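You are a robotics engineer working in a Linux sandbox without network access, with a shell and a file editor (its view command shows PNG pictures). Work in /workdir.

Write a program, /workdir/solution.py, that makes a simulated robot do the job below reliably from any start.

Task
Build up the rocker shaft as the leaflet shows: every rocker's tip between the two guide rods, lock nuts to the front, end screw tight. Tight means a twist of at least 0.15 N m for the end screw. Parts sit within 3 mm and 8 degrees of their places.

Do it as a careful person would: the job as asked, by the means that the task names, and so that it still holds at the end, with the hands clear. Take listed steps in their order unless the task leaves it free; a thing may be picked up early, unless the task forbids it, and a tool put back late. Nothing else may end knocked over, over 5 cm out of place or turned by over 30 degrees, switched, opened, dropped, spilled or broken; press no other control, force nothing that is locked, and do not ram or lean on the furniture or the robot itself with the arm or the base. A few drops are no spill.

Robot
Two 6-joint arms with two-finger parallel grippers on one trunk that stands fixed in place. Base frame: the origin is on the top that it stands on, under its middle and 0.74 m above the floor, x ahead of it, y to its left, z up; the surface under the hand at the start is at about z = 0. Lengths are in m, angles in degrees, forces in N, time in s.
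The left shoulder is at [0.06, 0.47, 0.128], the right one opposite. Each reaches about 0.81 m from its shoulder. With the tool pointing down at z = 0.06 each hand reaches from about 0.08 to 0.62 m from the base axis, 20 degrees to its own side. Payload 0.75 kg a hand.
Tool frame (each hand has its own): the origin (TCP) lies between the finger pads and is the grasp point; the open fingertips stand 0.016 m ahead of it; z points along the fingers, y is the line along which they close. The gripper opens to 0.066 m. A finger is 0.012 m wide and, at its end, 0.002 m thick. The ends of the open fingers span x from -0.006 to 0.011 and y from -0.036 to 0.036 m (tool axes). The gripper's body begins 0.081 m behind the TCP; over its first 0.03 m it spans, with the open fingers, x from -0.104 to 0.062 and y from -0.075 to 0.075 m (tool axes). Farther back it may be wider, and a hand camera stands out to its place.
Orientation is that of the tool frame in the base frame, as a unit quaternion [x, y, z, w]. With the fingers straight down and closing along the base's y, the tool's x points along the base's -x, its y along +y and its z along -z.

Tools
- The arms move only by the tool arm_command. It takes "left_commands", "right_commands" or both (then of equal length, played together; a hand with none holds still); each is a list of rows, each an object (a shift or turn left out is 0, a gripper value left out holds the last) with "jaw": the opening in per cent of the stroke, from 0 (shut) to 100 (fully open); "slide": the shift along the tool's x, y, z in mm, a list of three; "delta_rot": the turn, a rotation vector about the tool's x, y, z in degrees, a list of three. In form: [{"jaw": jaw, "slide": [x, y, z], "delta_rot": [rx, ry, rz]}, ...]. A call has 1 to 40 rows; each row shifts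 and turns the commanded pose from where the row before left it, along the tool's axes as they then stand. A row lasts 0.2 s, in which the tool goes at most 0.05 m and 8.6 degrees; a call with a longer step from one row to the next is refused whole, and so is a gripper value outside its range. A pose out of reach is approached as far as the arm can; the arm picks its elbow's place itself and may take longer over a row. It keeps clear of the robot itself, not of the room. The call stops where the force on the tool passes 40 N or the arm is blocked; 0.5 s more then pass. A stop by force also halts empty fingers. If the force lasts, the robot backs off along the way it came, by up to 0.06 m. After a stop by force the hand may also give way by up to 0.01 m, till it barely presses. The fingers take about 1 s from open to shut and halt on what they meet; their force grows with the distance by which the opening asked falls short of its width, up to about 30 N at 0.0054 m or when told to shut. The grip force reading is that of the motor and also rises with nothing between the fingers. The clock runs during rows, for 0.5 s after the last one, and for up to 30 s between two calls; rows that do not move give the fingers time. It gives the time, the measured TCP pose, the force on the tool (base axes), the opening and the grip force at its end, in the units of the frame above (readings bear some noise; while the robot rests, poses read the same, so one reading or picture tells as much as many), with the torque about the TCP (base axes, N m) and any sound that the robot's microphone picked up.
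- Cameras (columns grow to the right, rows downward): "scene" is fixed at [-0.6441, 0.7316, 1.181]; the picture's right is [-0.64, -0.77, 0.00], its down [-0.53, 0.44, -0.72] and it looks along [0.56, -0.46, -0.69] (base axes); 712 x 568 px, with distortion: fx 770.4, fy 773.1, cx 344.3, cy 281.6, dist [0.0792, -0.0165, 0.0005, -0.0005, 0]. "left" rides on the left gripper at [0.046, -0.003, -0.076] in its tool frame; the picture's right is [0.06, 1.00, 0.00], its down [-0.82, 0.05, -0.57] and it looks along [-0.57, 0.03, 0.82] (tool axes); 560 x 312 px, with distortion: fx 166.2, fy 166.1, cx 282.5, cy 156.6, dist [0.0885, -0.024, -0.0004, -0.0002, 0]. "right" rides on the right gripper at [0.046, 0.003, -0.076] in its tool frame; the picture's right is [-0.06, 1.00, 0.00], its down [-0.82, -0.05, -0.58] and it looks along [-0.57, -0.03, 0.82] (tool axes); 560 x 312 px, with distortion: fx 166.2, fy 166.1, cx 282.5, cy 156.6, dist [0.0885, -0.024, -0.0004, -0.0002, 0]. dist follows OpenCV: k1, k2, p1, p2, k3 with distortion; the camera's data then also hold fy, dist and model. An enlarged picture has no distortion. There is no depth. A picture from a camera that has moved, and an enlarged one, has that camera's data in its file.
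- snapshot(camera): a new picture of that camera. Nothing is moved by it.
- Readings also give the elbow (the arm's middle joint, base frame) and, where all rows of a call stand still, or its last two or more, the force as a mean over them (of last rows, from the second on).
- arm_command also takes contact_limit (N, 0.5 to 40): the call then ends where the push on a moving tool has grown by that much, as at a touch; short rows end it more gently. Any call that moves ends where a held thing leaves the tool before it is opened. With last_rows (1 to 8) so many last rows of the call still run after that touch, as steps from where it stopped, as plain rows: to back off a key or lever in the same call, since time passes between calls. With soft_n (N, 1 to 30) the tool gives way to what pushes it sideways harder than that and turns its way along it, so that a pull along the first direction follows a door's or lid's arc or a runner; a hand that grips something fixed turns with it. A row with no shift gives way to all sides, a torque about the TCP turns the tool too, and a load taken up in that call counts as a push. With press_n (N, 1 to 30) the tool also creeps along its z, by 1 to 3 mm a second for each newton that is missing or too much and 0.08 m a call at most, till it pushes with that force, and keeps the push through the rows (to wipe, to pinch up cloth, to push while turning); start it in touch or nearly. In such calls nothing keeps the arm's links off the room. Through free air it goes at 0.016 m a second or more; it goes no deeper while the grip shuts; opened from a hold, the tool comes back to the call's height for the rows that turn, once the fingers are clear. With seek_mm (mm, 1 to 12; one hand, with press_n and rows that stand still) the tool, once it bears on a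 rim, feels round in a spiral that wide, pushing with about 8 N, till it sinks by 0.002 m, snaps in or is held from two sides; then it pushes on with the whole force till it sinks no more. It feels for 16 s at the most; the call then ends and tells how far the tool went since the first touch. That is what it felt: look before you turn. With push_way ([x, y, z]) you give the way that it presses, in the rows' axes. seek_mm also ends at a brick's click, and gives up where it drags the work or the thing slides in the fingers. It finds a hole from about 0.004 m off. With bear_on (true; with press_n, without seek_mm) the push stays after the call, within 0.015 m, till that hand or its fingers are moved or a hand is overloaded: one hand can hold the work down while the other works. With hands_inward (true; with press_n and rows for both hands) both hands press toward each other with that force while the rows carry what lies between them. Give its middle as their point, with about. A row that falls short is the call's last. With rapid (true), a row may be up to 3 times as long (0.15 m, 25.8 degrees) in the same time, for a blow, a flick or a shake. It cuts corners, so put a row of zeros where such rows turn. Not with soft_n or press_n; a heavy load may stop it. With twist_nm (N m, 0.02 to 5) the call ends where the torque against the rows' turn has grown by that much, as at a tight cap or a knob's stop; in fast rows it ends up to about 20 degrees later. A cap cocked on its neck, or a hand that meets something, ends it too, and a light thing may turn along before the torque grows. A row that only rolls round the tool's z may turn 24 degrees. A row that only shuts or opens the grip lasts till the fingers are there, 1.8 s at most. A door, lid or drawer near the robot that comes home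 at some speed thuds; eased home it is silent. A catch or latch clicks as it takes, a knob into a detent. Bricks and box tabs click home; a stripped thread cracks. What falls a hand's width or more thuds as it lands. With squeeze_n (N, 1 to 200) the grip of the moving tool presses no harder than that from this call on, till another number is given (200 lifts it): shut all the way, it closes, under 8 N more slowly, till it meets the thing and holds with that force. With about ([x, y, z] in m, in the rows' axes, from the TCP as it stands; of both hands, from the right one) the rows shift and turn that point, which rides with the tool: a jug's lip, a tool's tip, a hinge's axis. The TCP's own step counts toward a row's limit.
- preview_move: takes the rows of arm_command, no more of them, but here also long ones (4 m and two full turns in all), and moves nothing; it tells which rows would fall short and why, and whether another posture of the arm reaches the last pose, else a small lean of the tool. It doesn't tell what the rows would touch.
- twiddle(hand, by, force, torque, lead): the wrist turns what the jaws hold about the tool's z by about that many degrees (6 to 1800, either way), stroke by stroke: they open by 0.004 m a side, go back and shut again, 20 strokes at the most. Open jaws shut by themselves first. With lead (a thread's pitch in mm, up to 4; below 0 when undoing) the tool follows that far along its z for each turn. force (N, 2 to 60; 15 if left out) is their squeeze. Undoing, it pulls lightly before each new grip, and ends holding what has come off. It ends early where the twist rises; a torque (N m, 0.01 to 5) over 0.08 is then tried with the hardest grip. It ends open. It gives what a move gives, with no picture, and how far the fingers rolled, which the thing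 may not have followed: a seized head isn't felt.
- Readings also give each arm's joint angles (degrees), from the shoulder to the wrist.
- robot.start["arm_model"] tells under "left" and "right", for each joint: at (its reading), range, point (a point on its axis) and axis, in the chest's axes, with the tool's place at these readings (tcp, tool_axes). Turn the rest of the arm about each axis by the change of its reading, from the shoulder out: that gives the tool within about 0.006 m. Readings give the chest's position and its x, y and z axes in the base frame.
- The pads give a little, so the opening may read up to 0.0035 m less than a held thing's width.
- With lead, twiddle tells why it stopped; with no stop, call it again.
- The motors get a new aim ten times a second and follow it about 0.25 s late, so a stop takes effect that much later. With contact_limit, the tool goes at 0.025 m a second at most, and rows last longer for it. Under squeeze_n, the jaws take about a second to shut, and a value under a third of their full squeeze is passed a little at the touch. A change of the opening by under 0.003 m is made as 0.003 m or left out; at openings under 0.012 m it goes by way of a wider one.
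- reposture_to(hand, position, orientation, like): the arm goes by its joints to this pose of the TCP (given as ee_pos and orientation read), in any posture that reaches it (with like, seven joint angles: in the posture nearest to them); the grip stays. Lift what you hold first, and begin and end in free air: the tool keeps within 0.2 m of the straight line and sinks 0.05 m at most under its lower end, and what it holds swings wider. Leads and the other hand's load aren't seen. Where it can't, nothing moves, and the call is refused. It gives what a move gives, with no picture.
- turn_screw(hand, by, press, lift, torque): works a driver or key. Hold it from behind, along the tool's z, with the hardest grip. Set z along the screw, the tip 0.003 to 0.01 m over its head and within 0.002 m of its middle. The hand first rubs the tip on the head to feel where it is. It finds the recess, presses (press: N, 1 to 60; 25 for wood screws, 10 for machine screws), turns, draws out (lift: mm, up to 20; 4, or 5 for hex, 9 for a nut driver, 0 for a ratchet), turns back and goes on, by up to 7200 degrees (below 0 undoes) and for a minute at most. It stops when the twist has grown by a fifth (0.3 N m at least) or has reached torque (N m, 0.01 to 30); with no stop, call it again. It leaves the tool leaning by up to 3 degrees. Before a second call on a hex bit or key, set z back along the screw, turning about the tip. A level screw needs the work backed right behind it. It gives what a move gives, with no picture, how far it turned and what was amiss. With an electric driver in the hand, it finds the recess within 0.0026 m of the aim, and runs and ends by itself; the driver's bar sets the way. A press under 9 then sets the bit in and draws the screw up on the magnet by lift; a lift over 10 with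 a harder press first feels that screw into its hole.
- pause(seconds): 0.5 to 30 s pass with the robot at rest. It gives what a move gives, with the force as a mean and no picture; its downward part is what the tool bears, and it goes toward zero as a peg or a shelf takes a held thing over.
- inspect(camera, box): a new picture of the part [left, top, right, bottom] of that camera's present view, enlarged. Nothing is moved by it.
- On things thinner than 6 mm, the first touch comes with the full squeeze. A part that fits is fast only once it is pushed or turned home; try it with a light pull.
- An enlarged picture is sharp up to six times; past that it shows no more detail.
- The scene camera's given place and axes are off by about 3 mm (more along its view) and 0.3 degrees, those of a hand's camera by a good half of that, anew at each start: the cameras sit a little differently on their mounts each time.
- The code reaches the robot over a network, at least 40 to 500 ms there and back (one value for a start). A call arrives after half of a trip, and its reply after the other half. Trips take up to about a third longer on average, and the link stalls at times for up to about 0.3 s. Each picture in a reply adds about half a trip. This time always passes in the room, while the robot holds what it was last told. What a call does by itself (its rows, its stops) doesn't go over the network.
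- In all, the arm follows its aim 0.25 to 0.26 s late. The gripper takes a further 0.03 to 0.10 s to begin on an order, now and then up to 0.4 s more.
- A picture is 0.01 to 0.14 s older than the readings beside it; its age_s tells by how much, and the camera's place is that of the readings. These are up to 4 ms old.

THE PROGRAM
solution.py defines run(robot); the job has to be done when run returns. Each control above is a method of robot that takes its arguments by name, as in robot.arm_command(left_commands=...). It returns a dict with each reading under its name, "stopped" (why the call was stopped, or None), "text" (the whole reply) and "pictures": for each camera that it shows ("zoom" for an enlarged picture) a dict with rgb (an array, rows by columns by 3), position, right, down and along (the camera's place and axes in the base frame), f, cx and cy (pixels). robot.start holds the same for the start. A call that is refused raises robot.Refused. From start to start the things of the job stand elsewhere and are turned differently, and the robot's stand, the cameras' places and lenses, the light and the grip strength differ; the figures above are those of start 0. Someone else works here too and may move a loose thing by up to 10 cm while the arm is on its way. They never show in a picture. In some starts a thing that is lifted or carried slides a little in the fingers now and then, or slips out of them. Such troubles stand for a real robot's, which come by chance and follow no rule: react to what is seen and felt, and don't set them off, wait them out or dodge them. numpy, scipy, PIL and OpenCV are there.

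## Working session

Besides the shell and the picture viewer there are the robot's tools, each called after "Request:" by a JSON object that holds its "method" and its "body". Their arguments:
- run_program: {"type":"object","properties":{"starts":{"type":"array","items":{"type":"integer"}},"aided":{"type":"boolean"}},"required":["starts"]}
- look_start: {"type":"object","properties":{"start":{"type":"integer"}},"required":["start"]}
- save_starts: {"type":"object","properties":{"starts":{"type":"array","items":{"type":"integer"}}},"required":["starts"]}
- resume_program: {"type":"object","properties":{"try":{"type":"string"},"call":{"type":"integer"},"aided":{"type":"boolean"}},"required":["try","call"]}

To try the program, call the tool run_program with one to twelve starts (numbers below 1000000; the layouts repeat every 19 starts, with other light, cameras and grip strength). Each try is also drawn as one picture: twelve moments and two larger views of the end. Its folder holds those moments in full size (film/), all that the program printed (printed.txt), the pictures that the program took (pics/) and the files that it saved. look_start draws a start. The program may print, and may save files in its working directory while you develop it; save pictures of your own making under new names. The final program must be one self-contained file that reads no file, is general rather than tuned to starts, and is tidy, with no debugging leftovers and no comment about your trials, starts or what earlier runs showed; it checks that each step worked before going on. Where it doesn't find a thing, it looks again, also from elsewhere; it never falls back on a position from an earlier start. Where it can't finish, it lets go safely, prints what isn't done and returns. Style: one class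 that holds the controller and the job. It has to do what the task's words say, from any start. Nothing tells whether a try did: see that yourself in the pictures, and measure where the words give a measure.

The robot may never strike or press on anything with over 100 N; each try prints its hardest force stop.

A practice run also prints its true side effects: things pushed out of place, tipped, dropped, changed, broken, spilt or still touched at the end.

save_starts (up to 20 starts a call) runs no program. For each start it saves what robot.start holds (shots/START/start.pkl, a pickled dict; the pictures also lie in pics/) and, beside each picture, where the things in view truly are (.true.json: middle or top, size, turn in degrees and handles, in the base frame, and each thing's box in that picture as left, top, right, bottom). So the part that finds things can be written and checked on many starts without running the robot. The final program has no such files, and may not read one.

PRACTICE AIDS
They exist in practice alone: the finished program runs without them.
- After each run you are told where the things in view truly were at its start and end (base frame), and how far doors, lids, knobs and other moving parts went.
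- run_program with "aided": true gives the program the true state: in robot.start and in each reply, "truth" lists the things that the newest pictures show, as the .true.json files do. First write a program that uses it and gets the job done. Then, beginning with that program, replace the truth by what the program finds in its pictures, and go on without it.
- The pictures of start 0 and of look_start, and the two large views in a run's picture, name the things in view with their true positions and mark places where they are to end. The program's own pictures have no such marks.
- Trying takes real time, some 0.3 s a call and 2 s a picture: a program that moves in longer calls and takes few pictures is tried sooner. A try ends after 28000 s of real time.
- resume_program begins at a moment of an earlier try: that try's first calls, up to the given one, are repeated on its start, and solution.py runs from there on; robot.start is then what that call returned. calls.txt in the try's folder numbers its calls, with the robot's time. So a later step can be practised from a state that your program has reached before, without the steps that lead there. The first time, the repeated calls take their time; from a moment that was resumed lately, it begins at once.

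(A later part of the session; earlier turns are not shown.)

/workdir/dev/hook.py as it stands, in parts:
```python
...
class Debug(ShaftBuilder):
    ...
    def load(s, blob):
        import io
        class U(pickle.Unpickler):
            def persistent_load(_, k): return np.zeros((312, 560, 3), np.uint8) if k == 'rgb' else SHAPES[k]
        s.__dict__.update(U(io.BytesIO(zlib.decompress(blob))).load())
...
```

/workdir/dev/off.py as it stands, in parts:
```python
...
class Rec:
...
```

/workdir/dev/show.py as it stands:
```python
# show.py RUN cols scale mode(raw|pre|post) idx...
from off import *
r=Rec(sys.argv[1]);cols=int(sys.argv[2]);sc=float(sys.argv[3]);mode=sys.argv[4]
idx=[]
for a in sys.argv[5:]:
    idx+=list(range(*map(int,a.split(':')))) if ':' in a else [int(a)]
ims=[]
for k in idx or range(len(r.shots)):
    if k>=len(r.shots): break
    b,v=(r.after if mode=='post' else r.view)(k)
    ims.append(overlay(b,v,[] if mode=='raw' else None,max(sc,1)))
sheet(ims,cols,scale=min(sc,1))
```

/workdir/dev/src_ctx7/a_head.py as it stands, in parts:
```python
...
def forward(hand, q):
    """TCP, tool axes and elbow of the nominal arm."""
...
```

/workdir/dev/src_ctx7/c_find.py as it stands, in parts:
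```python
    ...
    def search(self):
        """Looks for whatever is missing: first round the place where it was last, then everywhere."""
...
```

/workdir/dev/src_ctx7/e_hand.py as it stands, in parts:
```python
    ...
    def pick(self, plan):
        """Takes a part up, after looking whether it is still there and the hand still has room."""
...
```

```bash
cd /workdir; cat > dev/sum.sh <<'E'
#!/bin/bash
# sum.sh RUN [starts] : the mishaps of a run
r=$1; shift
for d in /workdir/runs/${r}_start*; do s=${d##*start}; if [ -n "$1" ] && [[ ! " $* " =~ " $s " ]]; then continue; fi
echo "=== $s"; grep -E "MISHAP|LOSE|Stopped|Traceback|Error|arm_command\]|reposture_to\]|built up|not clear|PUT DOWN" $d/printed.txt | sed -e "s/approached as far as the arm can//; s/'//g; s/Not done: \([^,]*\),.*/ND \1/" | cut -c1-170 | awk '{k=$0; gsub(/[0-9.-]+/,"",k); if (seen[k]++<2) print}' ; done
E
chmod +x dev/sum.sh; dev/sum.sh 033
```

```text
=== 0
[93 t=181 v40] PUT DOWN
[120 t=215 v49] MISHAP the exhaust did not go onto the shaft [mount, thread]
[235 t=382 v79] MISHAP the intake did not go onto the shaft [mount, thread]
[244 t=394 v81] MISHAP the intake did not go onto the shaft [mount, thread]
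[257 t=410 v84] PUT DOWN
[257 t=410 v84] MISHAP there is no free place for the intake [mount, put_down, put_down]
Stopped: there is no free place for the intake. ND part 4 (intake)
[258 t=412 v84] MISHAP there is no free place for the intake [clear_hands, put_down, put_down]
[259 t=415 v84] MISHAP there is no free place for the intake [clear_hands, put_down, put_down]
The hands are not clear: there is no free place for the intake.
=== 1
[312 t=527 v102] MISHAP the pedestal did not go onto the shaft [mount, thread]
[394 t=662 v123] MISHAP the sleeve did not go onto the shaft [mount, thread]
[436 t=720 v132] MISHAP the fingers did not catch the exhaust [mount, pick, pick]
[438 t=722 v133] LOSE exhaust [  9.75 260.53  -0.  ]
[438 t=722 v133] LOSE exhaust [  9.75 260.53  -0.  ]
[438 t=722 v133] MISHAP the exhaust is no longer where it was [mount, pick, pick, look]
[448 t=733 v137] PUT DOWN
[544 t=897 v166] PUT DOWN
   [659 arm_command] stopped in row 8 (left hand): the held thing left the tool; the commanded pose is now the measured one stopped in row 8 (left hand): the held thing l
   [697 arm_command] stopped in row 9 (left hand): the held thing left the tool; the commanded pose is now the measured one stopped in row 9 (left hand): the held thing l
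[822 t=1370 v218] MISHAP the fingers did not catch the key [put_key_back, pick, pick]
[831 t=1381 v220] MISHAP the fingers did not catch the key [put_key_back, pick, pick]
Stopped: the fingers did not catch the key. Not done: putting the key back.
=== 10
[215 t=332 v74] MISHAP the sleeve did not go onto the shaft [mount, thread]
   [327 arm_command]  left hand out of reach, : row 3 (row 3: the arm would meet the robots body; short by 0.004 m and 0.0 degrees)
[327 t=498 v105] MISHAP the arm was stopped [mount, pick, pick, slide, slide]
   [334 arm_command]  left hand out of reach, : row 3 (row 3: the arm would meet the robots body; short by 0.005 m and 0.0 degrees)
[334 t=504 v108] MISHAP the arm was stopped [mount, pick, pick, slide, slide]
Stopped: the arm was stopped. ND part 8 (exhaust)
=== 11
   [75 arm_command]  left hand out of reach, : row 14 (row 14: the arm would meet the robots body; short by 0.007 m and 2.0 degrees)
[75 t=154 v34] MISHAP the arm was stopped on its way [mount, pick, pick, travel]
   [77 arm_command]  left hand out of reach, : row 1 (row 1: the arm would meet the robots body; short by 0.006 m and 1.0 degrees)
[77 t=156 v34] MISHAP the arm was stopped on its way [mount, pick, pick, travel]
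Stopped: the arm was stopped on its way. ND part 2 (exhaust)
=== 2
[317 t=540 v107] PUT DOWN
   [391 arm_command]  left hand out of reach, : row 2 (row 2: the arm would meet the robots body; short by 0.009 m and 0.0 degrees)
[391 t=682 v128] MISHAP the arm was stopped [mount, pick, pick, slide, slide]
   [396 arm_command]  left hand out of reach, : row 2 (row 2: the arm would meet the robots body; short by 0.008 m and 0.0 degrees)
[396 t=686 v130] MISHAP the arm was stopped [mount, pick, pick, slide, slide]
Stopped: the arm was stopped. ND part 10 (exhaust)
=== 3
[177 t=342 v61] LOSE intake [331.44  79.24  -0.01]
[177 t=342 v61] LOSE intake [331.44  79.24  -0.01]
[177 t=342 v61] MISHAP the intake is no longer where it was [mount, pick, pick, look]
[345 t=665 v109] PUT DOWN
[442 t=836 v135] PUT DOWN
[518 t=981 v156] MISHAP the fingers did not catch the intake [mount, pick, pick]
[520 t=983 v157] LOSE intake [ 54.67 116.7   -0.01]
[520 t=983 v157] LOSE intake [ 54.67 116.7   -0.01]
[520 t=983 v157] MISHAP the intake is no longer where it was [mount, pick, pick, look]
   [625 arm_command] stopped in row 3 (right hand): the held thing left the tool; the commanded pose is now the measured one stopped in row 3 (right hand): the held thing
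[625 t=1176 v190] MISHAP the arm was stopped [set_screw, insert, nudge, nudge]
[626 t=1177 v190] LOSE screw [200.23  53.37 272.38]
[726 t=1316 v262] MISHAP the screw was not found [set_screw, needed]
[822 t=1445 v334] MISHAP the screw was not found [set_screw, needed]
Stopped: the screw was not found. ND the end screw
=== 4
[333 t=580 v109] PUT DOWN
[410 t=722 v131] MISHAP the fingers did not catch the exhaust [mount, pick, pick]
[412 t=723 v132] LOSE exhaust [ 22.49 257.63   0.  ]
[412 t=723 v132] LOSE exhaust [ 22.49 257.63   0.  ]
[412 t=723 v132] MISHAP the exhaust is no longer where it was [mount, pick, pick, look]
   [613 arm_command] stopped in row 5 (left hand): the held thing left the tool; the commanded pose is now the measured one stopped in row 5 (left hand): the held thing l
   [653 arm_command] stopped in row 9 (left hand): the held thing left the tool; the commanded pose is now the measured one stopped in row 9 (left hand): the held thing l
The rocker shaft is built up and its end screw is tight.
=== 5
   [1344 arm_command] stopped in row 5 (left hand): the held thing left the tool; the commanded pose is now the measured one stopped in row 5 (left hand): the held thing 
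[1344 t=1855 v831] MISHAP the arm was stopped on its way [mount, thread, travel]
[1345 t=1856 v831] LOSE exhaust [ 68.03 151.57 110.04]
[1454 t=1993 v906] MISHAP the fingers did not catch the exhaust [mount, pick, pick]
[1458 t=2004 v907] LOSE exhaust [-27.37 240.4    0.  ]
[1496 t=2046 v936] LOSE sleeve [-161.39  199.02    0.  ]
[1552 t=2111 v978] MISHAP no exhaust was found that a hand can take [mount, choose]
[1640 t=2213 v1044] MISHAP no exhaust was found that a hand can take [mount, choose]
Stopped: no exhaust was found that a hand can take. ND part 10 (exhaust)
=== 6
   [342 arm_command]  left hand out of reach, : row 3 (row 3: the arm would meet the robots body; short by 0.004 m and 0.0 degrees)
[342 t=612 v109] MISHAP the arm was stopped [mount, pick, pick, slide, slide]
   [352 arm_command]  left hand out of reach, : row 2 (row 2: the arm would meet the robots body; short by 0.005 m and 0.0 degrees)
[352 t=623 v112] MISHAP the arm was stopped [mount, pick, pick, slide, slide]
Stopped: the arm was stopped. ND part 8 (exhaust)
=== 7
[51 t=104 v26] MISHAP the fingers did not catch the collar [mount, pick, pick]
[53 t=106 v27] LOSE collar [373.04 -87.55  -0.  ]
[53 t=106 v27] LOSE collar [373.04 -87.55  -0.  ]
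[53 t=106 v27] MISHAP the collar is no longer where it was [mount, pick, pick, look]
[370 t=698 v119] MISHAP no clear way for the arm [mount, pick, pick, travel, route]
[370 t=698 v119] MISHAP no clear way for the arm [mount, pick, pick, travel, route]
Stopped: no clear way for the arm. ND part 9 (sleeve)
=== 8
   [92 arm_command]  left hand out of reach, : row 3 (row 3: the arm would meet the robots body; short by 0.005 m and 0.0 degrees)
[92 t=169 v39] MISHAP the arm was stopped [mount, pick, pick, slide, slide]
   [99 arm_command]  left hand out of reach, : row 3 (row 3: the arm would meet the robots body; short by 0.005 m and 0.0 degrees)
[99 t=176 v42] MISHAP the arm was stopped [mount, pick, pick, slide, slide]
Stopped: the arm was stopped. ND part 2 (exhaust)
=== 9
[77 t=158 v35] LOSE exhaust [253.96 194.08  -0.  ]
[77 t=158 v35] LOSE exhaust [253.96 194.08  -0.  ]
[77 t=158 v35] MISHAP the exhaust is no longer where it was [mount, pick, pick, look]
[341 t=646 v110] MISHAP the exhaust did not go onto the shaft [mount, thread]
   [630 arm_command] stopped in row 9 (left hand): the held thing left the tool; the commanded pose is now the measured one stopped in row 9 (left hand): the held thing l
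   [674 arm_command] stopped in row 1 (left hand): the held thing left the tool; the commanded pose is now the measured one stopped in row 1 (left hand): the held thing l
The rocker shaft is built up and its end screw is tight.
```

```bash
cd /workdir; sed -n '/MARK mount exhaust/,$p' runs/033_start0/printed.txt | grep -v "^$" | awk 'NR<=48' | cut -c1-230
```

```text
[80 t=161 v36] MARK mount exhaust
[80 t=161 v36] PICK exhaust [207.44 297.78] yaw -98 left cost 3.1 50.5 lean 36 head -0 [ 14.81  -8.73 156.16  58.1   44.91  48.6 ]
[82 t=168 v36]  jaws 50.5 F=[2.4, -1.5, 0.4] T=[-0.09, 0.14, -0.06] w=50.7 g=0.1
[85 t=172 v38]  track exhaust ok p [207.29 297.79   0.  ] axis [0. 0.] yaw -98.2 agree 1.00   jig [149.97   8.19]
[86 t=174 v38]  slide [208.72 307.65  34.7 ] err [-2.09 -1.16  0.43 -0.04 -0.31 -0.51] F=[2.3, 1.2, 5.1] T=[-0.01, 0.14, -0.01] w=50.7 g=0.2
[87 t=174 v39]  track exhaust ok p [207.18 297.82   0.  ] axis [0. 0.] yaw -98.2 agree 0.90   jig [149.97   8.22]
[89 t=176 v39]  settle [-2.15 -0.7   0.26  0.   -0.32 -0.5 ] -> [ 0.51  0.47  0.57 -0.07 -0.23 -0.01] 2 moves
[90 t=178 v39]  slide [208.6  307.68  21.7 ] err [-0.44 -0.63  1.31  0.07 -0.04 -0.2 ] F=[0.9, -0.6, 4.5] T=[-0.03, 0.16, 0.03] w=50.7 g=0.1
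[91 t=179 v39]  jaws 0 F=[2.5, -1.8, 2.8] T=[0.08, 0.12, -0.01] w=30.5 g=30.1
[92 t=181 v39]  slide [208.71 308.84  60.08] err [ 0.01 -0.49 -0.43 -0.14  0.15  0.16] F=[-1.1, -0.7, -8.0] T=[0.01, -0.2, 0.04] w=30.5 g=29.8
[93 t=181 v40]  track exhaust ok p [207.41 297.93  40.53] axis [0.09 0.77] yaw -97.9 agree 0.97 inhand [-2.34 -0.15 22.87] jig [149.96   8.23]
[93 t=181 v40] PUT DOWN
[95 t=184 v41]  track exhaust ok p [245.22 177.1   40.82] axis [-0.46 -0.03] yaw -90.3 agree 0.98 inhand [-2.38 -0.15 22.85] jig [149.96   8.23]
[96 t=186 v41]  slide [244.9  186.17  28.07] err [ 0.32 -0.27 -0.14  0.1  -0.11  0.39] F=[1.8, -1.0, 4.7] T=[0.02, 0.14, -0.03] w=30.5 g=29.8
[97 t=188 v41]  slide [244.9  186.17  18.57] err [-1.12  1.35 -1.05  0.04 -0.15 -0.17] F=[1.8, 0.6, 4.6] T=[-0.1, 0.1, 0.01] w=30.5 g=30.0
[98 t=189 v41]  jaws 50.5 F=[1.1, 0.3, 0.8] T=[-0.03, 0.11, 0.0] w=50.4 g=0.0
[99 t=191 v41]  slide [246.11 184.56  59.48] err [ 1.05  2.25 -1.9   0.33  0.04  0.5 ] F=[-0.4, 0.7, -6.4] T=[-0.03, 0.0, -0.08] w=50.4 g=0.0
[100 t=191 v42] PICK exhaust [246.09 173.22] yaw -90 left cost 3.6 51.0 lean 30 head -15 [ 41.04   6.4  132.56  49.14  37.83  76.26]
[103 t=193 v44]  track exhaust ok p [246.  173.1   0. ] axis [0. 0.] yaw -89.9 agree 1.00   jig [149.98   8.31]
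[104 t=195 v44]  slide [248.33 181.6   35.57] err [-0.41 -0.97  0.85 -0.32 -0.07 -0.22] F=[1.6, -0.7, 4.9] T=[0.05, 0.11, -0.01] w=50.4 g=0.0
[105 t=195 v45]  track exhaust ok p [246.02 173.1    0.  ] axis [0. 0.] yaw -89.9 agree 0.95   jig [149.98   8.31]
[106 t=197 v45]  slide [248.37 181.6   22.57] err [ 0.69 -0.2   0.6  -0.29 -0.01 -0.2 ] F=[1.5, 0.0, 5.5] T=[0.06, 0.12, -0.02] w=50.4 g=0.0
[107 t=198 v45]  jaws 0 F=[3.3, -0.9, 4.9] T=[0.0, 0.0, -0.14] w=30.8 g=29.8
[108 t=200 v45]  slide [247.03 180.87  62.18] err [0.15 0.85 0.67 0.17 0.01 0.25] F=[-1.0, 0.8, -8.2] T=[-0.09, -0.15, -0.01] w=30.8 g=30.0
[109 t=200 v46]  track exhaust ok p [245.23 172.25  39.34] axis [0.2  0.23] yaw -90.3 agree 1.00 inhand [-4.15 -0.14 23.17] jig [149.98   8.31]
[111 t=206 v47]  track exhaust ok p [150.4    8.12 279.68] axis [0.03 0.49] yaw -90.1 agree 0.92 inhand [-3.92 -0.12 23.39] jig [149.98   8.31]
[112 t=207 v47]  slide [151.87  16.18 285.91] err [-0.82 -1.34  3.06 -0.15  0.25  0.11] F=[4.2, -11.2, 4.8] T=[0.21, 0.03, 0.06] w=30.8 g=30.0
[113 t=207 v48]  track exhaust ok p [150.67   9.72 260.21] axis [-0.21 -0.15] yaw -90.1 agree 0.96 inhand [-3.86 -0.1  23.46] jig [149.98   8.31]
[116 t=211 v48]  settle [-0.7  -1.41  3.41 -0.15  0.22  0.13] -> [ 0.2  -0.44 -0.37  0.27  0.21  0.03] 3 moves
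[117 t=211 v49]  track exhaust ok p [149.6    8.55 263.81] axis [0.21 0.54] yaw -90.0 agree 0.89 inhand [-3.75 -0.07 23.53] jig [149.98   8.32]
[118 t=213 v49]  nudge z 251.6 err [ 0.01  0.7  -3.87  0.53  0.14  0.36] F=[-0.1, 0.1, 7.8] T=[0.0, -0.01, 0.13] w=30.8 g=29.2
[119 t=214 v49]  nudge z 251.6 err [ 0.01  0.7  -3.77  0.53  0.14  0.36] F=[-0.3, 0.7, 6.5] T=[0.0, -0.03, 0.15] w=30.8 g=29.8
[120 t=215 v49]  nudge z 251.6 err [ 0.17  0.58 -3.66  0.48  0.01  0.47] F=[-0.7, 0.5, 7.3] T=[0.02, 0.02, 0.13] w=30.8 g=29.7
Trying again: the exhaust did not go onto the shaft
[120 t=215 v49] MISHAP the exhaust did not go onto the shaft ['mount', 'thread']
[121 t=216 v49]  jaws 0 F=[-0.4, -0.3, 7.1] T=[0.02, 0.04, 0.12] w=30.8 g=30.1
[122 t=219 v49]  slide [151.6   15.84 319.92] err [-2.07  0.36  0.48 -0.2   0.11 -0.55] F=[-4.2, 10.1, -7.4] T=[-0.13, -0.01, -0.06] w=30.8 g=30.0
[124 t=220 v50]  track exhaust ok p [148.33   6.99 280.3 ] axis [-0.31 -0.39] yaw -90.3 agree 0.94 inhand [-3.81 -0.16 23.47] jig [149.98   8.32]
[125 t=222 v50]  slide [151.94  16.37 285.9 ] err [ 0.65 -0.71  0.47  0.07  0.21  0.06] F=[2.9, -11.8, 4.6] T=[0.23, 0.0, 0.09] w=30.8 g=30.0
[126 t=222 v51]  track exhaust ok p [149.35   8.92 263.16] axis [0.02 0.35] yaw -90.0 agree 0.88 inhand [-3.75 -0.12 23.51] jig [149.98   8.31]
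[127 t=224 v51]  nudge z 251.6 err [-0.59 -0.19 -3.79  0.76 -0.04 -0.22] F=[3.6, -10.2, 6.8] T=[0.13, 0.02, -0.02] w=30.8 g=30.0
[128 t=225 v51]  nudge z 251.6 err [ 0.23 -0.32 -1.19  0.77  0.04  0.1 ] F=[0.1, -3.3, 3.0] T=[-0.09, -0.08, 0.17] w=30.8 g=30.3
[129 t=226 v51]  jaws 0 F=[-0.7, -2.3, 0.7] T=[0.03, -0.08, 0.12] w=31.4 g=5.8
[130 t=228 v51]  nudge z 241.3 err [-0.01 -0.49  1.12 -0.33  0.04  0.4 ] F=[2.0, -2.3, 4.6] T=[0.16, 0.14, 0.05] w=31.4 g=5.9
[131 t=229 v51]  nudge z 231.2 err [-0.06 -0.62 -1.39 -0.31  0.16  0.22] F=[5.1, -11.0, 3.3] T=[0.14, 0.13, -0.06] w=31.4 g=6.2
[132 t=230 v51]  nudge z 224.0 err [ 0.39 -0.46 -3.61 -0.08  0.03  0.18] F=[4.5, -11.5, 4.1] T=[0.22, 0.04, 0.1] w=31.4 g=6.1
[133 t=231 v51]  nudge z 224.0 err [ 0.23 -0.32  0.11 -0.17 -0.04  0.21] F=[2.3, -0.8, 4.5] T=[0.22, 0.07, 0.05] w=31.4 g=6.0
[133 t=231 v51] LIFT namespace(hand='right', side=np.float64(-1.0), under=-31, opening=4, skew=8, leans=(50, 62), bottom=64.0)
```

```bash
cd /workdir; sed -n '/MARK mount intake/,$p' runs/033_start0/printed.txt | grep -v "^$" | awk 'NR<=62' | cut -c1-200
```

```text
[197 t=323 v70] MARK mount intake
[197 t=323 v70] PICK intake [278.84  38.86] yaw 123 left cost 3.1 51.0 lean 24 head -15 [ 63.91  53.99  45.92  -2.73 104.74  -9.78]
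[199 t=330 v70]  jaws 51.0 F=[0.7, -0.9, 0.3] T=[-0.04, 0.13, 0.02] w=50.7 g=0.0
[203 t=343 v72]  track intake ok p [278.55  38.77  -0.  ] axis [ 0. -0.] yaw 119.8 agree 0.56   jig [150.02   8.56]
[204 t=346 v72]  slide [280.41  31.4   36.33] err [ 1.34  0.26  0.57 -0.21  0.44 -0.1 ] F=[0.9, -1.4, 3.1] T=[0.06, 0.07, 0.1] w=50.7 g=0.0
[205 t=346 v73]  track intake ok p [278.49  38.72  -0.  ] axis [ 0. -0.] yaw 119.0 agree 0.60   jig [150.02   8.56]
[206 t=347 v73]  settle [ 1.35  0.26  0.67 -0.13  0.46 -0.94] -> [ 1.11  0.23  0.47 -0.06 -0.1   0.19] 1 moves
[207 t=348 v73]  slide [280.26  31.33  23.33] err [-1.63 -1.4   1.91 -0.52  0.1  -0.57] F=[-3.7, 7.1, 2.6] T=[0.08, 0.06, -0.13] w=50.7 g=0.1
[210 t=351 v73]  settle [-1.63 -1.4   0.91 -0.52  0.1  -0.57] -> [-0.82  0.74 -0.72  0.09  0.13  0.01] 3 moves
[211 t=352 v73]  jaws 0 F=[3.2, -5.0, -0.2] T=[0.13, 0.03, -0.09] w=30.8 g=30.0
[212 t=355 v73]  slide [280.84  31.    64.56] err [-1.37  0.03 -0.91 -0.06  0.34 -0.1 ] F=[0.1, -0.1, -6.7] T=[-0.21, -0.08, 0.12] w=30.8 g=29.9
[213 t=355 v74]  track intake ok p [281.25  35.95  41.47] axis [-4.15  6.63] yaw 114.9 agree 0.86 inhand [-5.01  0.17 24.04] jig [150.02   8.56]
[215 t=363 v75]  track intake ok p [148.81   7.51 281.2 ] axis [-0.39 -0.77] yaw -89.9 agree 0.69 inhand [-5.2   0.22 24.09] jig [150.02   8.56]
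[216 t=364 v75]  slide [151.24  17.12 286.7 ] err [-0.68 -0.32  0.61  0.16  0.5   0.25] F=[3.1, -12.0, 5.5] T=[0.21, 0.05, 0.03] w=30.8 g=30.1
[217 t=364 v76]  track intake ok p [150.73   9.17 262.69] axis [-0.61 -1.22] yaw -90.4 agree 0.72 inhand [-5.49  0.26 23.91] jig [150.02   8.56]
[220 t=368 v76]  settle [-0.71 -0.61  0.93 -1.23  0.61  0.43] -> [ 0.18 -0.14 -0.24  0.31  0.18 -0.14] 3 moves
[221 t=368 v77]  track intake ok p [149.81   9.44 263.74] axis [-0.14 -2.53] yaw -90.7 agree 0.86 inhand [-6.13  0.41 23.51] jig [150.02   8.56]
[224 t=371 v77]  settle [ 0.21 -0.88 -0.12 -2.53  0.13  0.76] -> [ 0.7   0.05  0.83 -0.28  0.3  -0.57] 3 moves
[225 t=371 v78]  track intake ok p [149.3    9.22 262.73] axis [-0.2  -1.77] yaw -89.8 agree 0.88 inhand [-6.36  0.49 23.22] jig [150.02   8.55]
[228 t=375 v78]  settle [ 0.72 -0.67  0.9  -1.78  0.21 -0.11] -> [-1.14 -0.42  0.42 -0.01  0.45 -1.37] 3 moves
[229 t=375 v79]  track intake ok p [151.18   8.75 263.8 ] axis [-0.54 -0.82] yaw -88.4 agree 0.90 inhand [-6.53  0.51 23.04] jig [150.02   8.55]
[232 t=378 v79]  settle [-1.16 -0.2  -0.17 -0.81  0.56 -1.51] -> [ 0.1  -0.26  0.27 -0.59 -0.19 -0.67] 3 moves
[233 t=379 v79]  nudge z 251.6 err [ 0.84  0.19 -9.36  0.83  0.3   0.11] F=[2.2, -7.7, 7.1] T=[0.2, 0.06, 0.07] w=30.8 g=29.8
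[234 t=381 v79]  nudge z 251.6 err [-0.38  1.78 -9.42  1.06  0.24 -0.22] F=[-2.4, 2.6, 4.7] T=[0.12, 0.03, -0.01] w=30.8 g=30.3
[235 t=382 v79]  nudge z 251.6 err [-0.5   1.82 -9.33  1.2   0.48  0.22] F=[-2.9, 1.1, 4.6] T=[-0.15, 0.03, 0.15] w=30.8 g=29.3
Trying again: the intake did not go onto the shaft
[235 t=382 v79] MISHAP the intake did not go onto the shaft ['mount', 'thread']
[236 t=383 v79]  jaws 0 F=[-2.5, 1.7, 4.4] T=[-0.13, 0.04, 0.13] w=30.8 g=29.6
[237 t=386 v79]  slide [151.44  16.74 319.39] err [-1.07 -0.59 -0.83  0.1   0.08  0.06] F=[-3.8, 9.2, -8.1] T=[-0.15, -0.03, -0.07] w=30.8 g=30.4
[239 t=387 v80]  track intake ok p [148.94   9.15 279.83] axis [ 0.91 -2.14] yaw -90.3 agree 0.85 inhand [-6.61  0.82 22.32] jig [150.02   8.55]
[240 t=389 v80]  slide [150.98  18.23 284.78] err [-0.86  0.47 -0.66 -0.22  0.09 -0.01] F=[3.6, -11.1, 4.3] T=[0.17, 0.1, 0.04] w=30.8 g=29.5
[241 t=389 v81]  track intake ok p [150.76   8.26 264.21] axis [ 0.22 -0.35] yaw -89.9 agree 0.83 inhand [-6.53  0.91 22.14] jig [150.02   8.54]
[242 t=391 v81]  nudge z 251.6 err [ 0.2  -1.02 -9.79  1.26  0.41  0.21] F=[3.2, -5.2, 7.3] T=[0.2, 0.03, 0.04] w=30.8 g=30.1
[243 t=392 v81]  nudge z 251.6 err [ 0.74  0.87 -8.42  1.58  0.08  0.34] F=[0.9, 2.5, 6.3] T=[0.04, 0.05, -0.13] w=30.8 g=29.9
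[244 t=394 v81]  nudge z 251.6 err [ 1.09  0.3  -8.08  1.39 -0.09  0.32] F=[-0.9, 1.7, 6.9] T=[-0.14, -0.18, 0.0] w=30.8 g=30.1
Trying again: the intake did not go onto the shaft
[244 t=394 v81] MISHAP the intake did not go onto the shaft ['mount', 'thread']
[245 t=395 v81]  jaws 0 F=[-0.1, 1.7, 6.3] T=[-0.13, -0.16, 0.01] w=30.8 g=30.3
[246 t=397 v81]  slide [149.86  18.38 318.33] err [ 0.11 -0.32  0.54 -0.07  0.07 -0.02] F=[-1.9, 9.0, -7.9] T=[-0.17, -0.03, -0.04] w=30.8 g=29.7
[248 t=399 v82]  track intake ok p [149.67  10.66 278.06] axis [-1.12 -5.17] yaw -89.9 agree 0.71 inhand [-7.    0.85 21.16] jig [150.02   8.54]
[249 t=400 v82]  slide [151.15  19.03 283.28] err [ 0.53 -1.2  -1.54  0.17  0.02  0.07] F=[3.2, -9.7, 4.1] T=[0.17, 0.1, 0.06] w=30.8 g=29.9
[250 t=400 v83]  track intake ok p [149.66   9.83 264.62] axis [-0.33  0.09] yaw -89.9 agree 0.76 inhand [-7.03  0.81 21.2 ] jig [150.02   8.54]
[251 t=402 v83]  settle [ 0.37 -1.29 -1.    0.09  0.34 -0.05] -> [ 0.41 -0.25  1.64 -0.06 -0.25 -0.41] 1 moves
[252 t=402 v84]  track intake ok p [149.79   8.71 262.14] axis [0.09 0.04] yaw -89.6 agree 0.78 inhand [-7.02  0.78 21.24] jig [150.02   8.54]
[253 t=404 v84]  nudge z 251.6 err [ 0.12  3.25 -8.24  0.82 -0.22 -0.29] F=[-0.1, -4.1, 10.1] T=[0.14, 0.13, 0.05] w=30.8 g=30.1
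[254 t=405 v84]  nudge z 251.6 err [-0.43  3.57 -7.83  1.22  0.32 -0.16] F=[0.8, -3.6, 6.1] T=[0.04, 0.09, -0.09] w=30.8 g=30.4
[255 t=406 v84]  nudge z 251.6 err [ 0.09 -0.13 -6.18  0.63 -0.1  -0.08] F=[2.4, -8.3, 4.4] T=[-0.11, 0.0, 0.0] w=30.8 g=30.0
Trying again: the intake did not go onto the shaft
[255 t=406 v84] MISHAP the intake did not go onto the shaft ['mount', 'thread']
[256 t=407 v84]  jaws 0 F=[2.2, -8.2, 3.9] T=[-0.12, -0.01, 0.03] w=30.8 g=30.1
[257 t=410 v84]  slide [151.16  19.51 317.2 ] err [ 0.25  0.26 -1.95  0.21  0.1   0.31] F=[-1.3, 2.9, -6.9] T=[-0.13, -0.06, -0.05] w=30.8 g=30.2
[257 t=410 v84] PUT DOWN
Trying again: there is no free place for the intake
[257 t=410 v84] MISHAP there is no free place for the intake ['mount', 'put_down', 'put_down']
[258 t=412 v84]  jaws 0 F=[-1.2, 1.7, -6.5] T=[-0.17, -0.05, -0.04] w=30.8 g=30.4
[258 t=412 v84] PUT DOWN
Stopped: there is no free place for the intake. Not done: part 4 (intake), the check of part 4, part 5 (sleeve), the check of part 5, part 6 (intake), the check of part 6, part 7 (pedestal), the check
[258 t=412 v84] MARK clear_hands 
[258 t=412 v84] PUT DOWN
Trying again: there is no free place for the intake
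[258 t=412 v84] MISHAP there is no free place for the intake ['clear_hands', 'put_down', 'put_down']
[259 t=415 v84]  jaws 0 F=[0.6, 2.0, -4.9] T=[-0.11, -0.07, -0.02] w=30.8 g=29.8
```

```bash
cd /workdir/dev; cat > tr.py <<'E'
# tr.py RUN : when things moved on the table without being held (from the truth of each picture)
from off import *
for name in sys.argv[1:]:
    r=Rec(name);last={}
    print('==',name)
    def key(t): return t['name']
    prev=[]
    seen=[]
    for k,s in enumerate(r.shots):
        for t in s['truth'] or []:
            c=np.array(t['centre'])*1000
            if c[2]>50 and t['name']!='hex key': continue
            if not any(n==t['name'] and np.linalg.norm(c-p)<3 for n,p in seen):
                seen.append((t['name'],c))
                if k>22 and (c[2]<12 or t['name'] in('hex key','end screw','screw block')) and c[2]<60: print('  v',k,'call',s['n'],s['where'],t['name'],c,t['yaw'],t['tilt'])
E
python3 tr.py 033_start7 033_start4 033_start3 033_start9 033_start5 2>&1 | cut -c1-150; python3 -c "
import pickle;r=pickle.load(open('/workdir/runs/033_start7/rec.pkl','rb'));print(r['shots'][26]['truth'][:2])"
```

```text
== 033_start7
  v 26 call 53 pick<pick thrust collar [344. -73.   5.] -151.0 0
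  v 29 call 58 close_up<look screw block [ 292. -329.   18.] -95.0 0
== 033_start4
  v 33 call 76 check_seat<persist screw block [ 249. -359.   18.] -90.0 0
  v 110 call 340 put_down<put_down exhaust rocker [294. 168.   8.] -65.0 0
  v 131 call 412 pick<pick exhaust rocker [ 16. 248.   8.] -114.0 0
== 033_start3
  v 60 call 177 pick<pick intake rocker [333. -13.   8.] -74.0 0
  v 110 call 352 put_down<put_down exhaust rocker [262. 225.   8.] -170.0 0
  v 136 call 449 put_down<put_down exhaust rocker [297. 220.   8.] -40.0 0
  v 156 call 520 pick<pick intake rocker [ 49. 108.   8.] -113.0 0
== 033_start9
  v 34 call 77 pick<pick exhaust rocker [316. 159.   8.] -105.0 0
  v 73 call 210 close_up<look screw block [ 301. -347.   18.] -61.0 0
== 033_start5
  v 137 call 192 pick<pick screw block [ 112. -334.   18.] -109.0 0
  v 831 call 1349 look_over<search exhaust rocker [-31. 230.   8.] -104.0 180
  v 906 call 1458 look_over<search exhaust rocker [-47. 227.   8.] -140.0 180
[{'name': 'thrust collar', 'centre': [0.097, -0.033, 0.005], 'size': [0.028, 0.028, 0.01], 'yaw': -120.0, 'tilt': 0, 'foot_top_z': [0.0, 0.01]}, {'name': 'exhaust rocker', 'centre': [0.124, 0.127, 0.008], 'size': [0.078, 0.034, 0.016], 'yaw': -63.0, 'tilt': 0, 'foot_top_z': [0.0, 0.016]}]
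```

```bash
cd /workdir; sed -n '/MARK mount collar/,$p' runs/033_start7/printed.txt | grep -v "^$" | awk 'NR<=22' | cut -c1-200; cd dev; python3 show.py 033_start7 3 0.8 pre 23:29
```

```text
[37 t=78 v23] MARK mount collar
[37 t=78 v23] PICK collar [372.87 -87.8 ] yaw -4 right cost 0.5 48.0 lean 30 head 165 [39.14 47.42 61.12 26.01 91.47 52.97]
[38 t=83 v23]  jaws 48.0 F=[4.3, 1.5, 4.5] T=[-0.03, -0.15, -0.03] w=48.1 g=0.1
[41 t=88 v25]  track collar ok p [373.   -87.57  -0.  ] axis [-0.  0.] yaw -3.3 agree 1.00   jig [254.8    2.93]
[42 t=91 v25]  slide [381.64 -90.43  33.07] err [ 0.94  1.27  1.    0.38 -0.17  0.05] F=[-0.7, -2.1, 2.9] T=[-0.05, 0.15, -0.07] w=48.1 g=0.2
[43 t=91 v26]  track collar ok p [373.04 -87.55  -0.  ] axis [-0.  0.] yaw -3.3 agree 0.99   jig [254.83   2.96]
[44 t=93 v26]  settle [ 1.12  1.23  1.08  0.37 -0.19  0.04] -> [-0.36 -0.22  2.36 -0.    0.13 -0.21] 1 moves
[45 t=94 v26]  slide [381.68 -90.4   20.07] err [-0.55 -1.29 -0.73 -0.16  0.28 -0.06] F=[3.0, 2.1, 2.8] T=[-0.17, 0.0, 0.04] w=48.1 g=0.0
[48 t=98 v26]  settle [-0.55 -1.29 -1.73 -0.16  0.28 -0.06] -> [-1.53 -0.24 -2.55 -0.21  0.03  0.32] 3 moves
[49 t=100 v26]  jaws 0 F=[3.9, 3.3, -4.0] T=[0.18, -0.05, 0.03] w=0.0 g=18.5
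[50 t=102 v26]  jaws 48.0 F=[1.7, 0.1, 0.0] T=[-0.15, -0.03, -0.04] w=48.3 g=0.0
[51 t=104 v26]  slide [381.68 -90.4   59.07] err [-0.11 -0.04 -0.88 -0.05 -0.04 -0.03] F=[-0.1, -0.7, -6.0] T=[0.19, -0.06, 0.03] w=48.3 g=0.2
Trying again: the fingers did not catch the collar
[51 t=104 v26] MISHAP the fingers did not catch the collar ['mount', 'pick', 'pick']
[51 t=104 v26] PICK collar [373.04 -87.55] yaw -3 right cost 0.5 48.0 lean 30 head 165 [39.27 48.01 59.98 25.72 92.19 52.63]
[53 t=106 v27] LOSE collar [373.04 -87.55  -0.  ]
[53 t=106 v27] NEW collar [349.36 -74.46] 0
[53 t=106 v27] LOSE collar [373.04 -87.55  -0.  ]
Trying again: the collar is no longer where it was
[53 t=106 v27] MISHAP the collar is no longer where it was ['mount', 'pick', 'pick', 'look']
[53 t=106 v27] PICK collar [349.25 -73.77] yaw -2 right cost 0.5 48.0 lean 30 head 165 [42.13 46.4  63.09 26.25 90.16 53.48]
[56 t=108 v29]  track collar ok p [350.21 -74.27  -0.  ] axis [-0.  0.] yaw -1.4 agree 1.00   jig [254.87   2.98]
```

View /workdir/v/a.png

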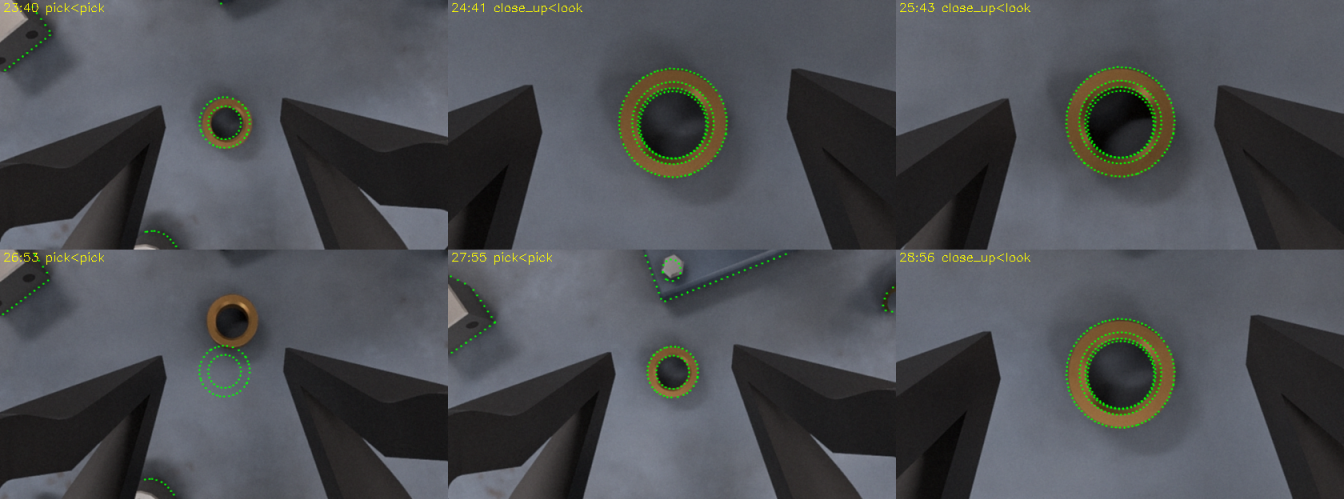

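```bash
cd /workdir; python3 - <<'E'
import re,glob,numpy as np
np.set_printoptions(suppress=True,precision=2,linewidth=200)
rows=[]
for d in sorted(glob.glob('runs/033_start*')):
    L=open(d+'/printed.txt').read().split('\n');pick=None
    for i,l in enumerate(L):
        if ' PICK ' in l: pick=l;ag=[]
        if pick and ' track ' in l and 'agree' in l: ag.append(float(l.split('agree ')[1][:4]))
        if pick and ' jaws 0 ' in l and ('slide' in L[i-1] or 'settle' in L[i-1]):
            m=re.findall(r'\[([^\]]*)\]',L[i-1]);e=np.array((m[2]).split(),float)
            if 'slide' in L[i-1]: e[2]-=1
            w=float(l.split('w=')[1].split()[0]);nxt=next((x for x in L[i+1:i+6] if 'inhand' in x or 'MISHAP' in x),'')
            kind=pick.split()[4];lean=pick.split('lean ')[1].split()[0];op=pick.split('cost ')[1].split()[1]
            ax=re.search(r'axis \[([^\]]*)\]',nxt)
            rows.append((d[-2:],kind,lean,op,e[:3],w,'MISHAP' in nxt,np.linalg.norm(np.array(ax.group(1).split(),float)) if ax else -1,ag[:2],re.search(r'agree (\S+)',nxt).group(1) if ax else ''));pick=None
E=np.array([r[4] for r in rows]);print(len(rows),E.mean(0),E.std(0),np.percentile(E[:,2],[0,5,50,95,100]))
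for r in rows:
    if r[6] or r[7]>2.5 or abs(r[4][2])>1.8 or min(r[8] or [1])<0.85 or int(r[2])<10: print(*r)
E
```

```text
129 [-0.07  0.06 -0.37] [0.65 0.54 0.83] [-2.55 -1.57 -0.46  0.93  1.63]
t0 pedestal 30 66.0 [-0.67 -0.05 -1.28] 47.9 False 0.39115214431215894 [0.73, 0.81] 0.96
t0 intake 24 51.0 [-0.82  0.74 -0.72] 30.8 False 7.821726152199398 [0.56, 0.6] 0.86
t1 pedestal 30 62.5 [ 1.12  0.16 -0.27] 42.0 False 1.552063143045411 [0.9, 0.75] 0.97
t1 pedestal 30 62.5 [ 0.6  -0.38 -0.53] 42.0 False 3.4084600628436297 [0.73, 0.7] 0.98
t1 exhaust 41 61.0 [ 0.73 -0.68 -0.45] 29.8 True -1 [0.96, 0.95] 
t1 exhaust 24 50.5 [ 0.04  0.36 -0.31] 30.5 False 6.041001572587115 [0.99, 0.93] 0.92
t1 collar -51 48.0 [-0.4   0.5   0.46] 26.0 False 0.9662815324738437 [0.99, 0.83] 0.88
t1 key -45 36.0 [-0.47 -0.31 -0.46] 14.9 False 1.1583177456984763 [0.95, 0.97] 1.00
t1 key -21 36.0 [-0.6  -0.03  0.85] 22.6 True -1 [0.85, 0.83] 
t1 key -21 36.0 [ 0.7   0.47 -0.99] 22.6 True -1 [0.8, 0.91] 
t1 key -21 36.0 [-0.16 -0.21  0.33] 22.6 True -1 [0.83, 0.87] 
t1 key -21 36.0 [-0.21 -0.11  0.87] 22.6 True -1 [0.82, 0.82] 
t1 key -21 36.0 [-0.4  -1.14 -1.43] 22.6 False -1 [0.8, 0.89] 
10 pedestal 30 62.5 [0.27 0.65 0.89] 42.0 False 0.8492938243034621 [0.75, 0.78] 0.85
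10 intake 24 50.5 [ 0.14 -0.29 -1.92] 30.4 False 0.9323089616645331 [1.0, 0.98] 0.97
10 pedestal 30 62.5 [-0.05 -0.14 -1.37] 42.0 False 0.42579337712087534 [0.82, 0.91] 0.97
t2 pedestal 30 62.5 [-0.91  0.31 -0.98] 42.1 False 0.6029925372672534 [0.71, 0.69] 0.93
t2 intake 24 51.0 [-0.01 -0.13 -1.88] 30.9 False 0.35468295701936403 [1.0, 0.99] 0.95
t2 pedestal 24 62.5 [-0.18 -0.32 -0.67] 42.1 False 6.761257279530191 [0.9, 0.89] 0.95
t2 exhaust 30 54.0 [-0.3   0.03 -1.31] 31.1 False 4.252869619445205 [1.0, 1.0] 0.52
t3 pedestal 30 62.5 [0.85 0.63 1.24] 42.1 False 1.1207140580897519 [0.67, 0.78] 0.89
t3 intake 24 50.5 [ 0.19 -0.96  0.58] 30.4 False 5.901160902737698 [1.0, 0.97] 0.91
t3 exhaust 30 54.0 [-2.74  2.13 -2.01] 31.2 False 0.5866856057549051 [0.99, 1.0] 0.97
t3 pedestal 36 66.0 [ 0.24 -1.08  0.18] 47.6 False 1.1603878661895772 [0.62, 0.68] 0.94
t3 intake 36 61.0 [1.31 0.59 0.35] 30.9 True -1 [0.98, 0.83] 
t3 intake 36 51.0 [ 0.12 -0.26 -0.53] 30.7 False 0.26 [0.89, 0.84] 1.00
t3 cap 30 48.0 [ 0.11 -0.32 -0.58] 26.5 False 4.2793106921559225 [0.93, 0.81] 0.99
t4 pedestal 30 62.5 [0.28 0.01 0.2 ] 42.2 False 0.8514693182963201 [0.77, 0.68] 0.88
t4 pedestal 30 62.5 [-0.3   0.34 -1.09] 42.2 False 1.1926860441876563 [0.63, 0.72] 0.93
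t4 exhaust 24 50.5 [ 0.35 -0.54 -0.69] 30.4 False 5.338464198624919 [1.0, 0.99] 0.94
t4 exhaust -40 61.0 [-0.47  0.54  0.59] 30.8 True -1 [0.92, 0.95] 
t4 pedestal 36 66.0 [-0.6  -0.94 -0.62] 47.9 False 0.9381364506296512 [0.6, 0.61] 0.95
t4 key -35 36.0 [-0.35  0.37 -0.6 ] 14.8 False 0.6989277502002621 [0.97, 0.99] 1.00
t4 key -50 36.0 [-0.27 -0.97  0.14] 14.8 False 2.295582714693592 [0.63, 0.78] 0.73
t5 pedestal 30 62.5 [-0.51 -0.42 -1.55] 42.0 False 2.351935373261774 [0.73, 0.75] 0.99
t5 intake 24 51.0 [-0.34 -0.42 -1.2 ] 30.8 False 6.432448989304151 [0.99, 0.97] 0.96
t5 pedestal 30 62.5 [ 0.33 -0.01  0.92] 42.0 False 1.0660675400742674 [0.72, 0.78] 0.99
t5 exhaust -51 61.0 [-0.01  0.26 -1.51] 24.4 True -1 [0.94, 0.9] 
t6 pedestal 30 62.5 [-0.15 -0.1   0.16] 42.2 False 0.6772001181334806 [0.6, 0.66] 0.91
t6 pedestal 36 66.0 [ 0.11  0.37 -1.59] 47.7 False 1.4115594213493106 [0.73, 0.62] 0.93
t7 collar 30 48.0 [-1.53 -0.24 -2.55] 0.0 True -1 [1.0, 0.99] 
t7 pedestal 30 62.5 [-0.29  0.04 -1.74] 42.0 False 3.47021613159757 [0.85, 0.88] 0.97
t7 intake 30 50.5 [-0.21  0.48 -0.64] 30.7 False 0.07 [0.94, 0.82] 0.89
t7 pedestal 24 62.5 [-0.73  0.1  -0.7 ] 42.0 False 5.5362442142665635 [0.65, 0.84] 0.96
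t9 pedestal 30 62.5 [-0.81 -0.02 -0.68] 41.8 False 0.7951100552753688 [0.65, 0.74] 0.91
t9 pedestal 30 62.5 [ 0.11 -0.1  -1.65] 41.8 False 0.15811388300841897 [0.72, 0.72] 0.96
t9 pedestal 30 66.0 [-0.55  0.13  0.86] 47.7 False 0.5099019513592785 [0.6, 0.66] 0.92
t9 intake 24 50.5 [-0.05 -0.36 -1.3 ] 30.4 False 5.624659989723822 [1.0, 1.0] 0.92
t9 cap 30 48.0 [ 0.41 -0.9  -0.52] 26.0 False 3.4687894141904896 [0.99, 0.98] 0.97
t9 key -35 36.0 [-0.08  0.1   0.52] 14.9 False 0.30413812651491096 [0.97, 1.0] 0.93
t9 key -50 36.0 [-0.33 -0.72 -0.17] 14.9 False 2.332144935461774 [0.94, 0.8] 0.82
```

```bash
cd /workdir/dev; python3 - <<'E'
from off import *
for s in (2,6,8,10,11):
    r=Rec(f'033_start{s}/'[:-1]+'' ) if s not in (1,) else None
    bad=[m for m in r.moves if not m[5]]
    for m in bad[:2]:
        hand,cmd,q,goal,prev,ok,held,who=m
        p,R,e=forward(hand,q);print(s,who,'stopped at',q,'tcp',p,'goal',goal,forward(hand,goal)[0],'x',R[:,0],'z',R[:,2])
E
cat lib.py | head -40; ls *.py | tr '\n' ' '
```

```text
2 slide stopped at [ 36.46 -31.12 160.27  37.23  42.91  90.35] tcp [151.1 300.4  50.1] goal [ 36.8  -26.32 162.23  42.33  37.91  83.89] [149.8  299.6   31.71] x [-0.16 -0.87  0.47] z [-0.06 -0.47 -0.88]
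2 slide stopped at [ 37.07 -31.1  160.01  36.99  42.59  90.78] tcp [151.8 298.7  51.1] goal [ 36.81 -26.32 162.26  42.31  37.91  83.86] [149.61 299.76  31.56] x [-0.17 -0.87  0.47] z [-0.06 -0.47 -0.88]
6 slide stopped at [ 24.5  -16.99 153.97  36.87  58.28  48.81] tcp [151.2 316.4  43.6] goal [ 24.4  -15.95 154.48  37.44  57.18  47.64] [150.55 316.86  38.76] x [-0.57 -0.63  0.53] z [-0.34 -0.41 -0.85]
6 slide stopped at [ 24.49 -15.85 154.41  37.35  57.07  47.77] tcp [151.  316.8  38.5] goal [ 24.42 -12.76 155.54  39.09  53.65  44.78] [150.91 317.33  25.15] x [-0.57 -0.63  0.53] z [-0.34 -0.41 -0.85]
8 slide stopped at [ 12.45 -12.12 152.62  36.72  55.74  46.33] tcp [191.  340.   31.5] goal [ 12.36 -11.28 152.99  36.99  54.72  45.82] [190.73 340.93  27.23] x [-0.44 -0.74  0.52] z [-0.26 -0.45 -0.86]
8 slide stopped at [ 12.44 -12.25 152.5   36.39  55.81  47.02] tcp [191.5 340.6  31.9] goal [ 12.33 -11.17 152.92  36.99  54.63  45.74] [191.4  340.96  27.01] x [-0.43 -0.74  0.51] z [-0.25 -0.45 -0.86]
10 slide stopped at [ 67.86 -20.7  156.47  37.63  33.18 100.02] tcp [ 78.8 246.7  34.7] goal [ 67.49 -18.97 157.06  39.99  31.62  96.64] [ 79.58 247.02  27.75] x [-0.42 -0.8   0.43] z [-0.21 -0.38 -0.9 ]
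10 slide stopped at [ 67.53 -20.5  156.52  38.29  33.4   98.68] tcp [ 78.5 247.   34.2] goal [ 67.47 -19.02 157.08  39.97  31.72  96.64] [ 79.37 247.24  27.88] x [-0.43 -0.79  0.43] z [-0.21 -0.38 -0.9 ]
11 travel stopped at [ 12.57 -34.1  157.92  26.87  51.08  95.52] tcp [198.8 367.1  58.1] goal [ 11.51 -34.47 158.1   25.31  51.6   96.49] [197.93 373.61  56.6 ] x [ 0.15 -0.91  0.38] z [ 0.06 -0.37 -0.93]
11 travel stopped at [ 12.3  -34.26 157.95  26.42  51.1   95.72] tcp [199.1 368.9  57.9] goal [ 11.51 -34.47 158.1   25.31  51.6   96.49] [197.93 373.61  56.6 ] x [ 0.15 -0.92  0.37] z [ 0.06 -0.37 -0.93]
import numpy as np, cv2, pickle, time
from scipy.spatial.transform import Rotation as Rot
np.set_printoptions(suppress=True, linewidth=200, precision=4)

def down(yaw=0., tilt=0., side=0.):
    """yaw 0: camera toward the robot; the hand's forward direction (-x tool) is at angle yaw; tilt leans the fingers forward"""
    return (Rot.from_euler('z', yaw, degrees=True) * Rot.from_euler('x', side, degrees=True) * Rot.from_euler('y', 180 - tilt, degrees=True)).as_matrix()

class Dev:
    def __init__(s, robot):
        s.robot = robot; s.r = robot.start; s.log = []; s.n = 0
        s.cmd = {h: s.pose(h) for h in ('left', 'right')}
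    def pose(s, h):
        return np.array(s.r[h + '_ee_pos']), Rot.from_quat(s.r[h + '_orientation']).as_matrix()
    def rows(s, a, b, step=0.03, ang=6., jaw=None):
        (p, R), (q, S) = a, b
        w = Rot.from_matrix(R.T @ S).as_rotvec()
        n = max(1, int(np.ceil(max(np.linalg.norm(q - p) / step, np.degrees(np.linalg.norm(w)) / ang))))
        out = []
        for i in range(n):
            Ri = R @ Rot.from_rotvec(w * i / n).as_matrix()
            row = {'slide': (Ri.T @ (q - p) / n * 1000).tolist(), 'delta_rot': np.degrees(w / n).tolist()}
            if jaw is not None: row['jaw'] = jaw
            out.append(row)
        return out
    def show(s, h, tag=''):
        p, R = s.pose(h); c, C = s.cmd[h]
        extra = [l for l in s.r['text'].split('\n') if not l.startswith(('left_', 'right_', 'chest', 'time_s', 'left joints allow', 'right joints allow'))]
        print(f"{tag} t={s.r['time_s']} {h} p={p} err_mm={np.round((p-c)*1000,1)} err_deg={np.round(np.degrees(Rot.from_matrix(R@C.T).as_rotvec()),1)} F={s.r[h+'_ft_force']} w={s.r[h+'_gripper_width']} g={s.r[h+'_gripper_force']} q={s.r[h+'_joint angles']}", s.r['stopped'] or '', ' | '.join(extra))
    def go(s, h, p, R=None, step=0.03, ang=6., jaw=None, hold=0, quiet=False, **kw):
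        R = s.cmd[h][1] if R is None else R
        p = np.array(p, float)
        rows = s.rows(s.cmd[h], (p, R), step, ang, jaw) + [{}] * hold
        for k in range(0, len(rows), 40):
            s.r = s.robot.arm_command(**{h + '_commands': rows[k:k + 40]}, **kw)
        s.cmd[h] = (p, R)
        if not quiet: s.show(h, 'go')
        return s.r
    def rel(s, h, d, **kw):
        return s.go(h, s.cmd[h][0] + np.array(d), **kw)
ba1.py cal1.py cal2.py cal3.py cal4.py e1.py e10.py e11.py e12.py e13.py e14.py e15.py e2.py e3.py e4.py e5.py e6.py e7.py e8.py e9.py ef.py geo.py hook.py lib.py mock.py mont.py off.py p1.py plot.py res.py show.py t1.py t10.py t11.py t12.py t13.py t14.py t15.py t16.py t17.py t18.py t19.py t2.py t20.py t21.py t22.py t23.py t24.py t25.py t26.py t27.py t28.py t29.py t3.py t4.py t5.py t6.py t7.py t8.py t9.py tr.py 
```

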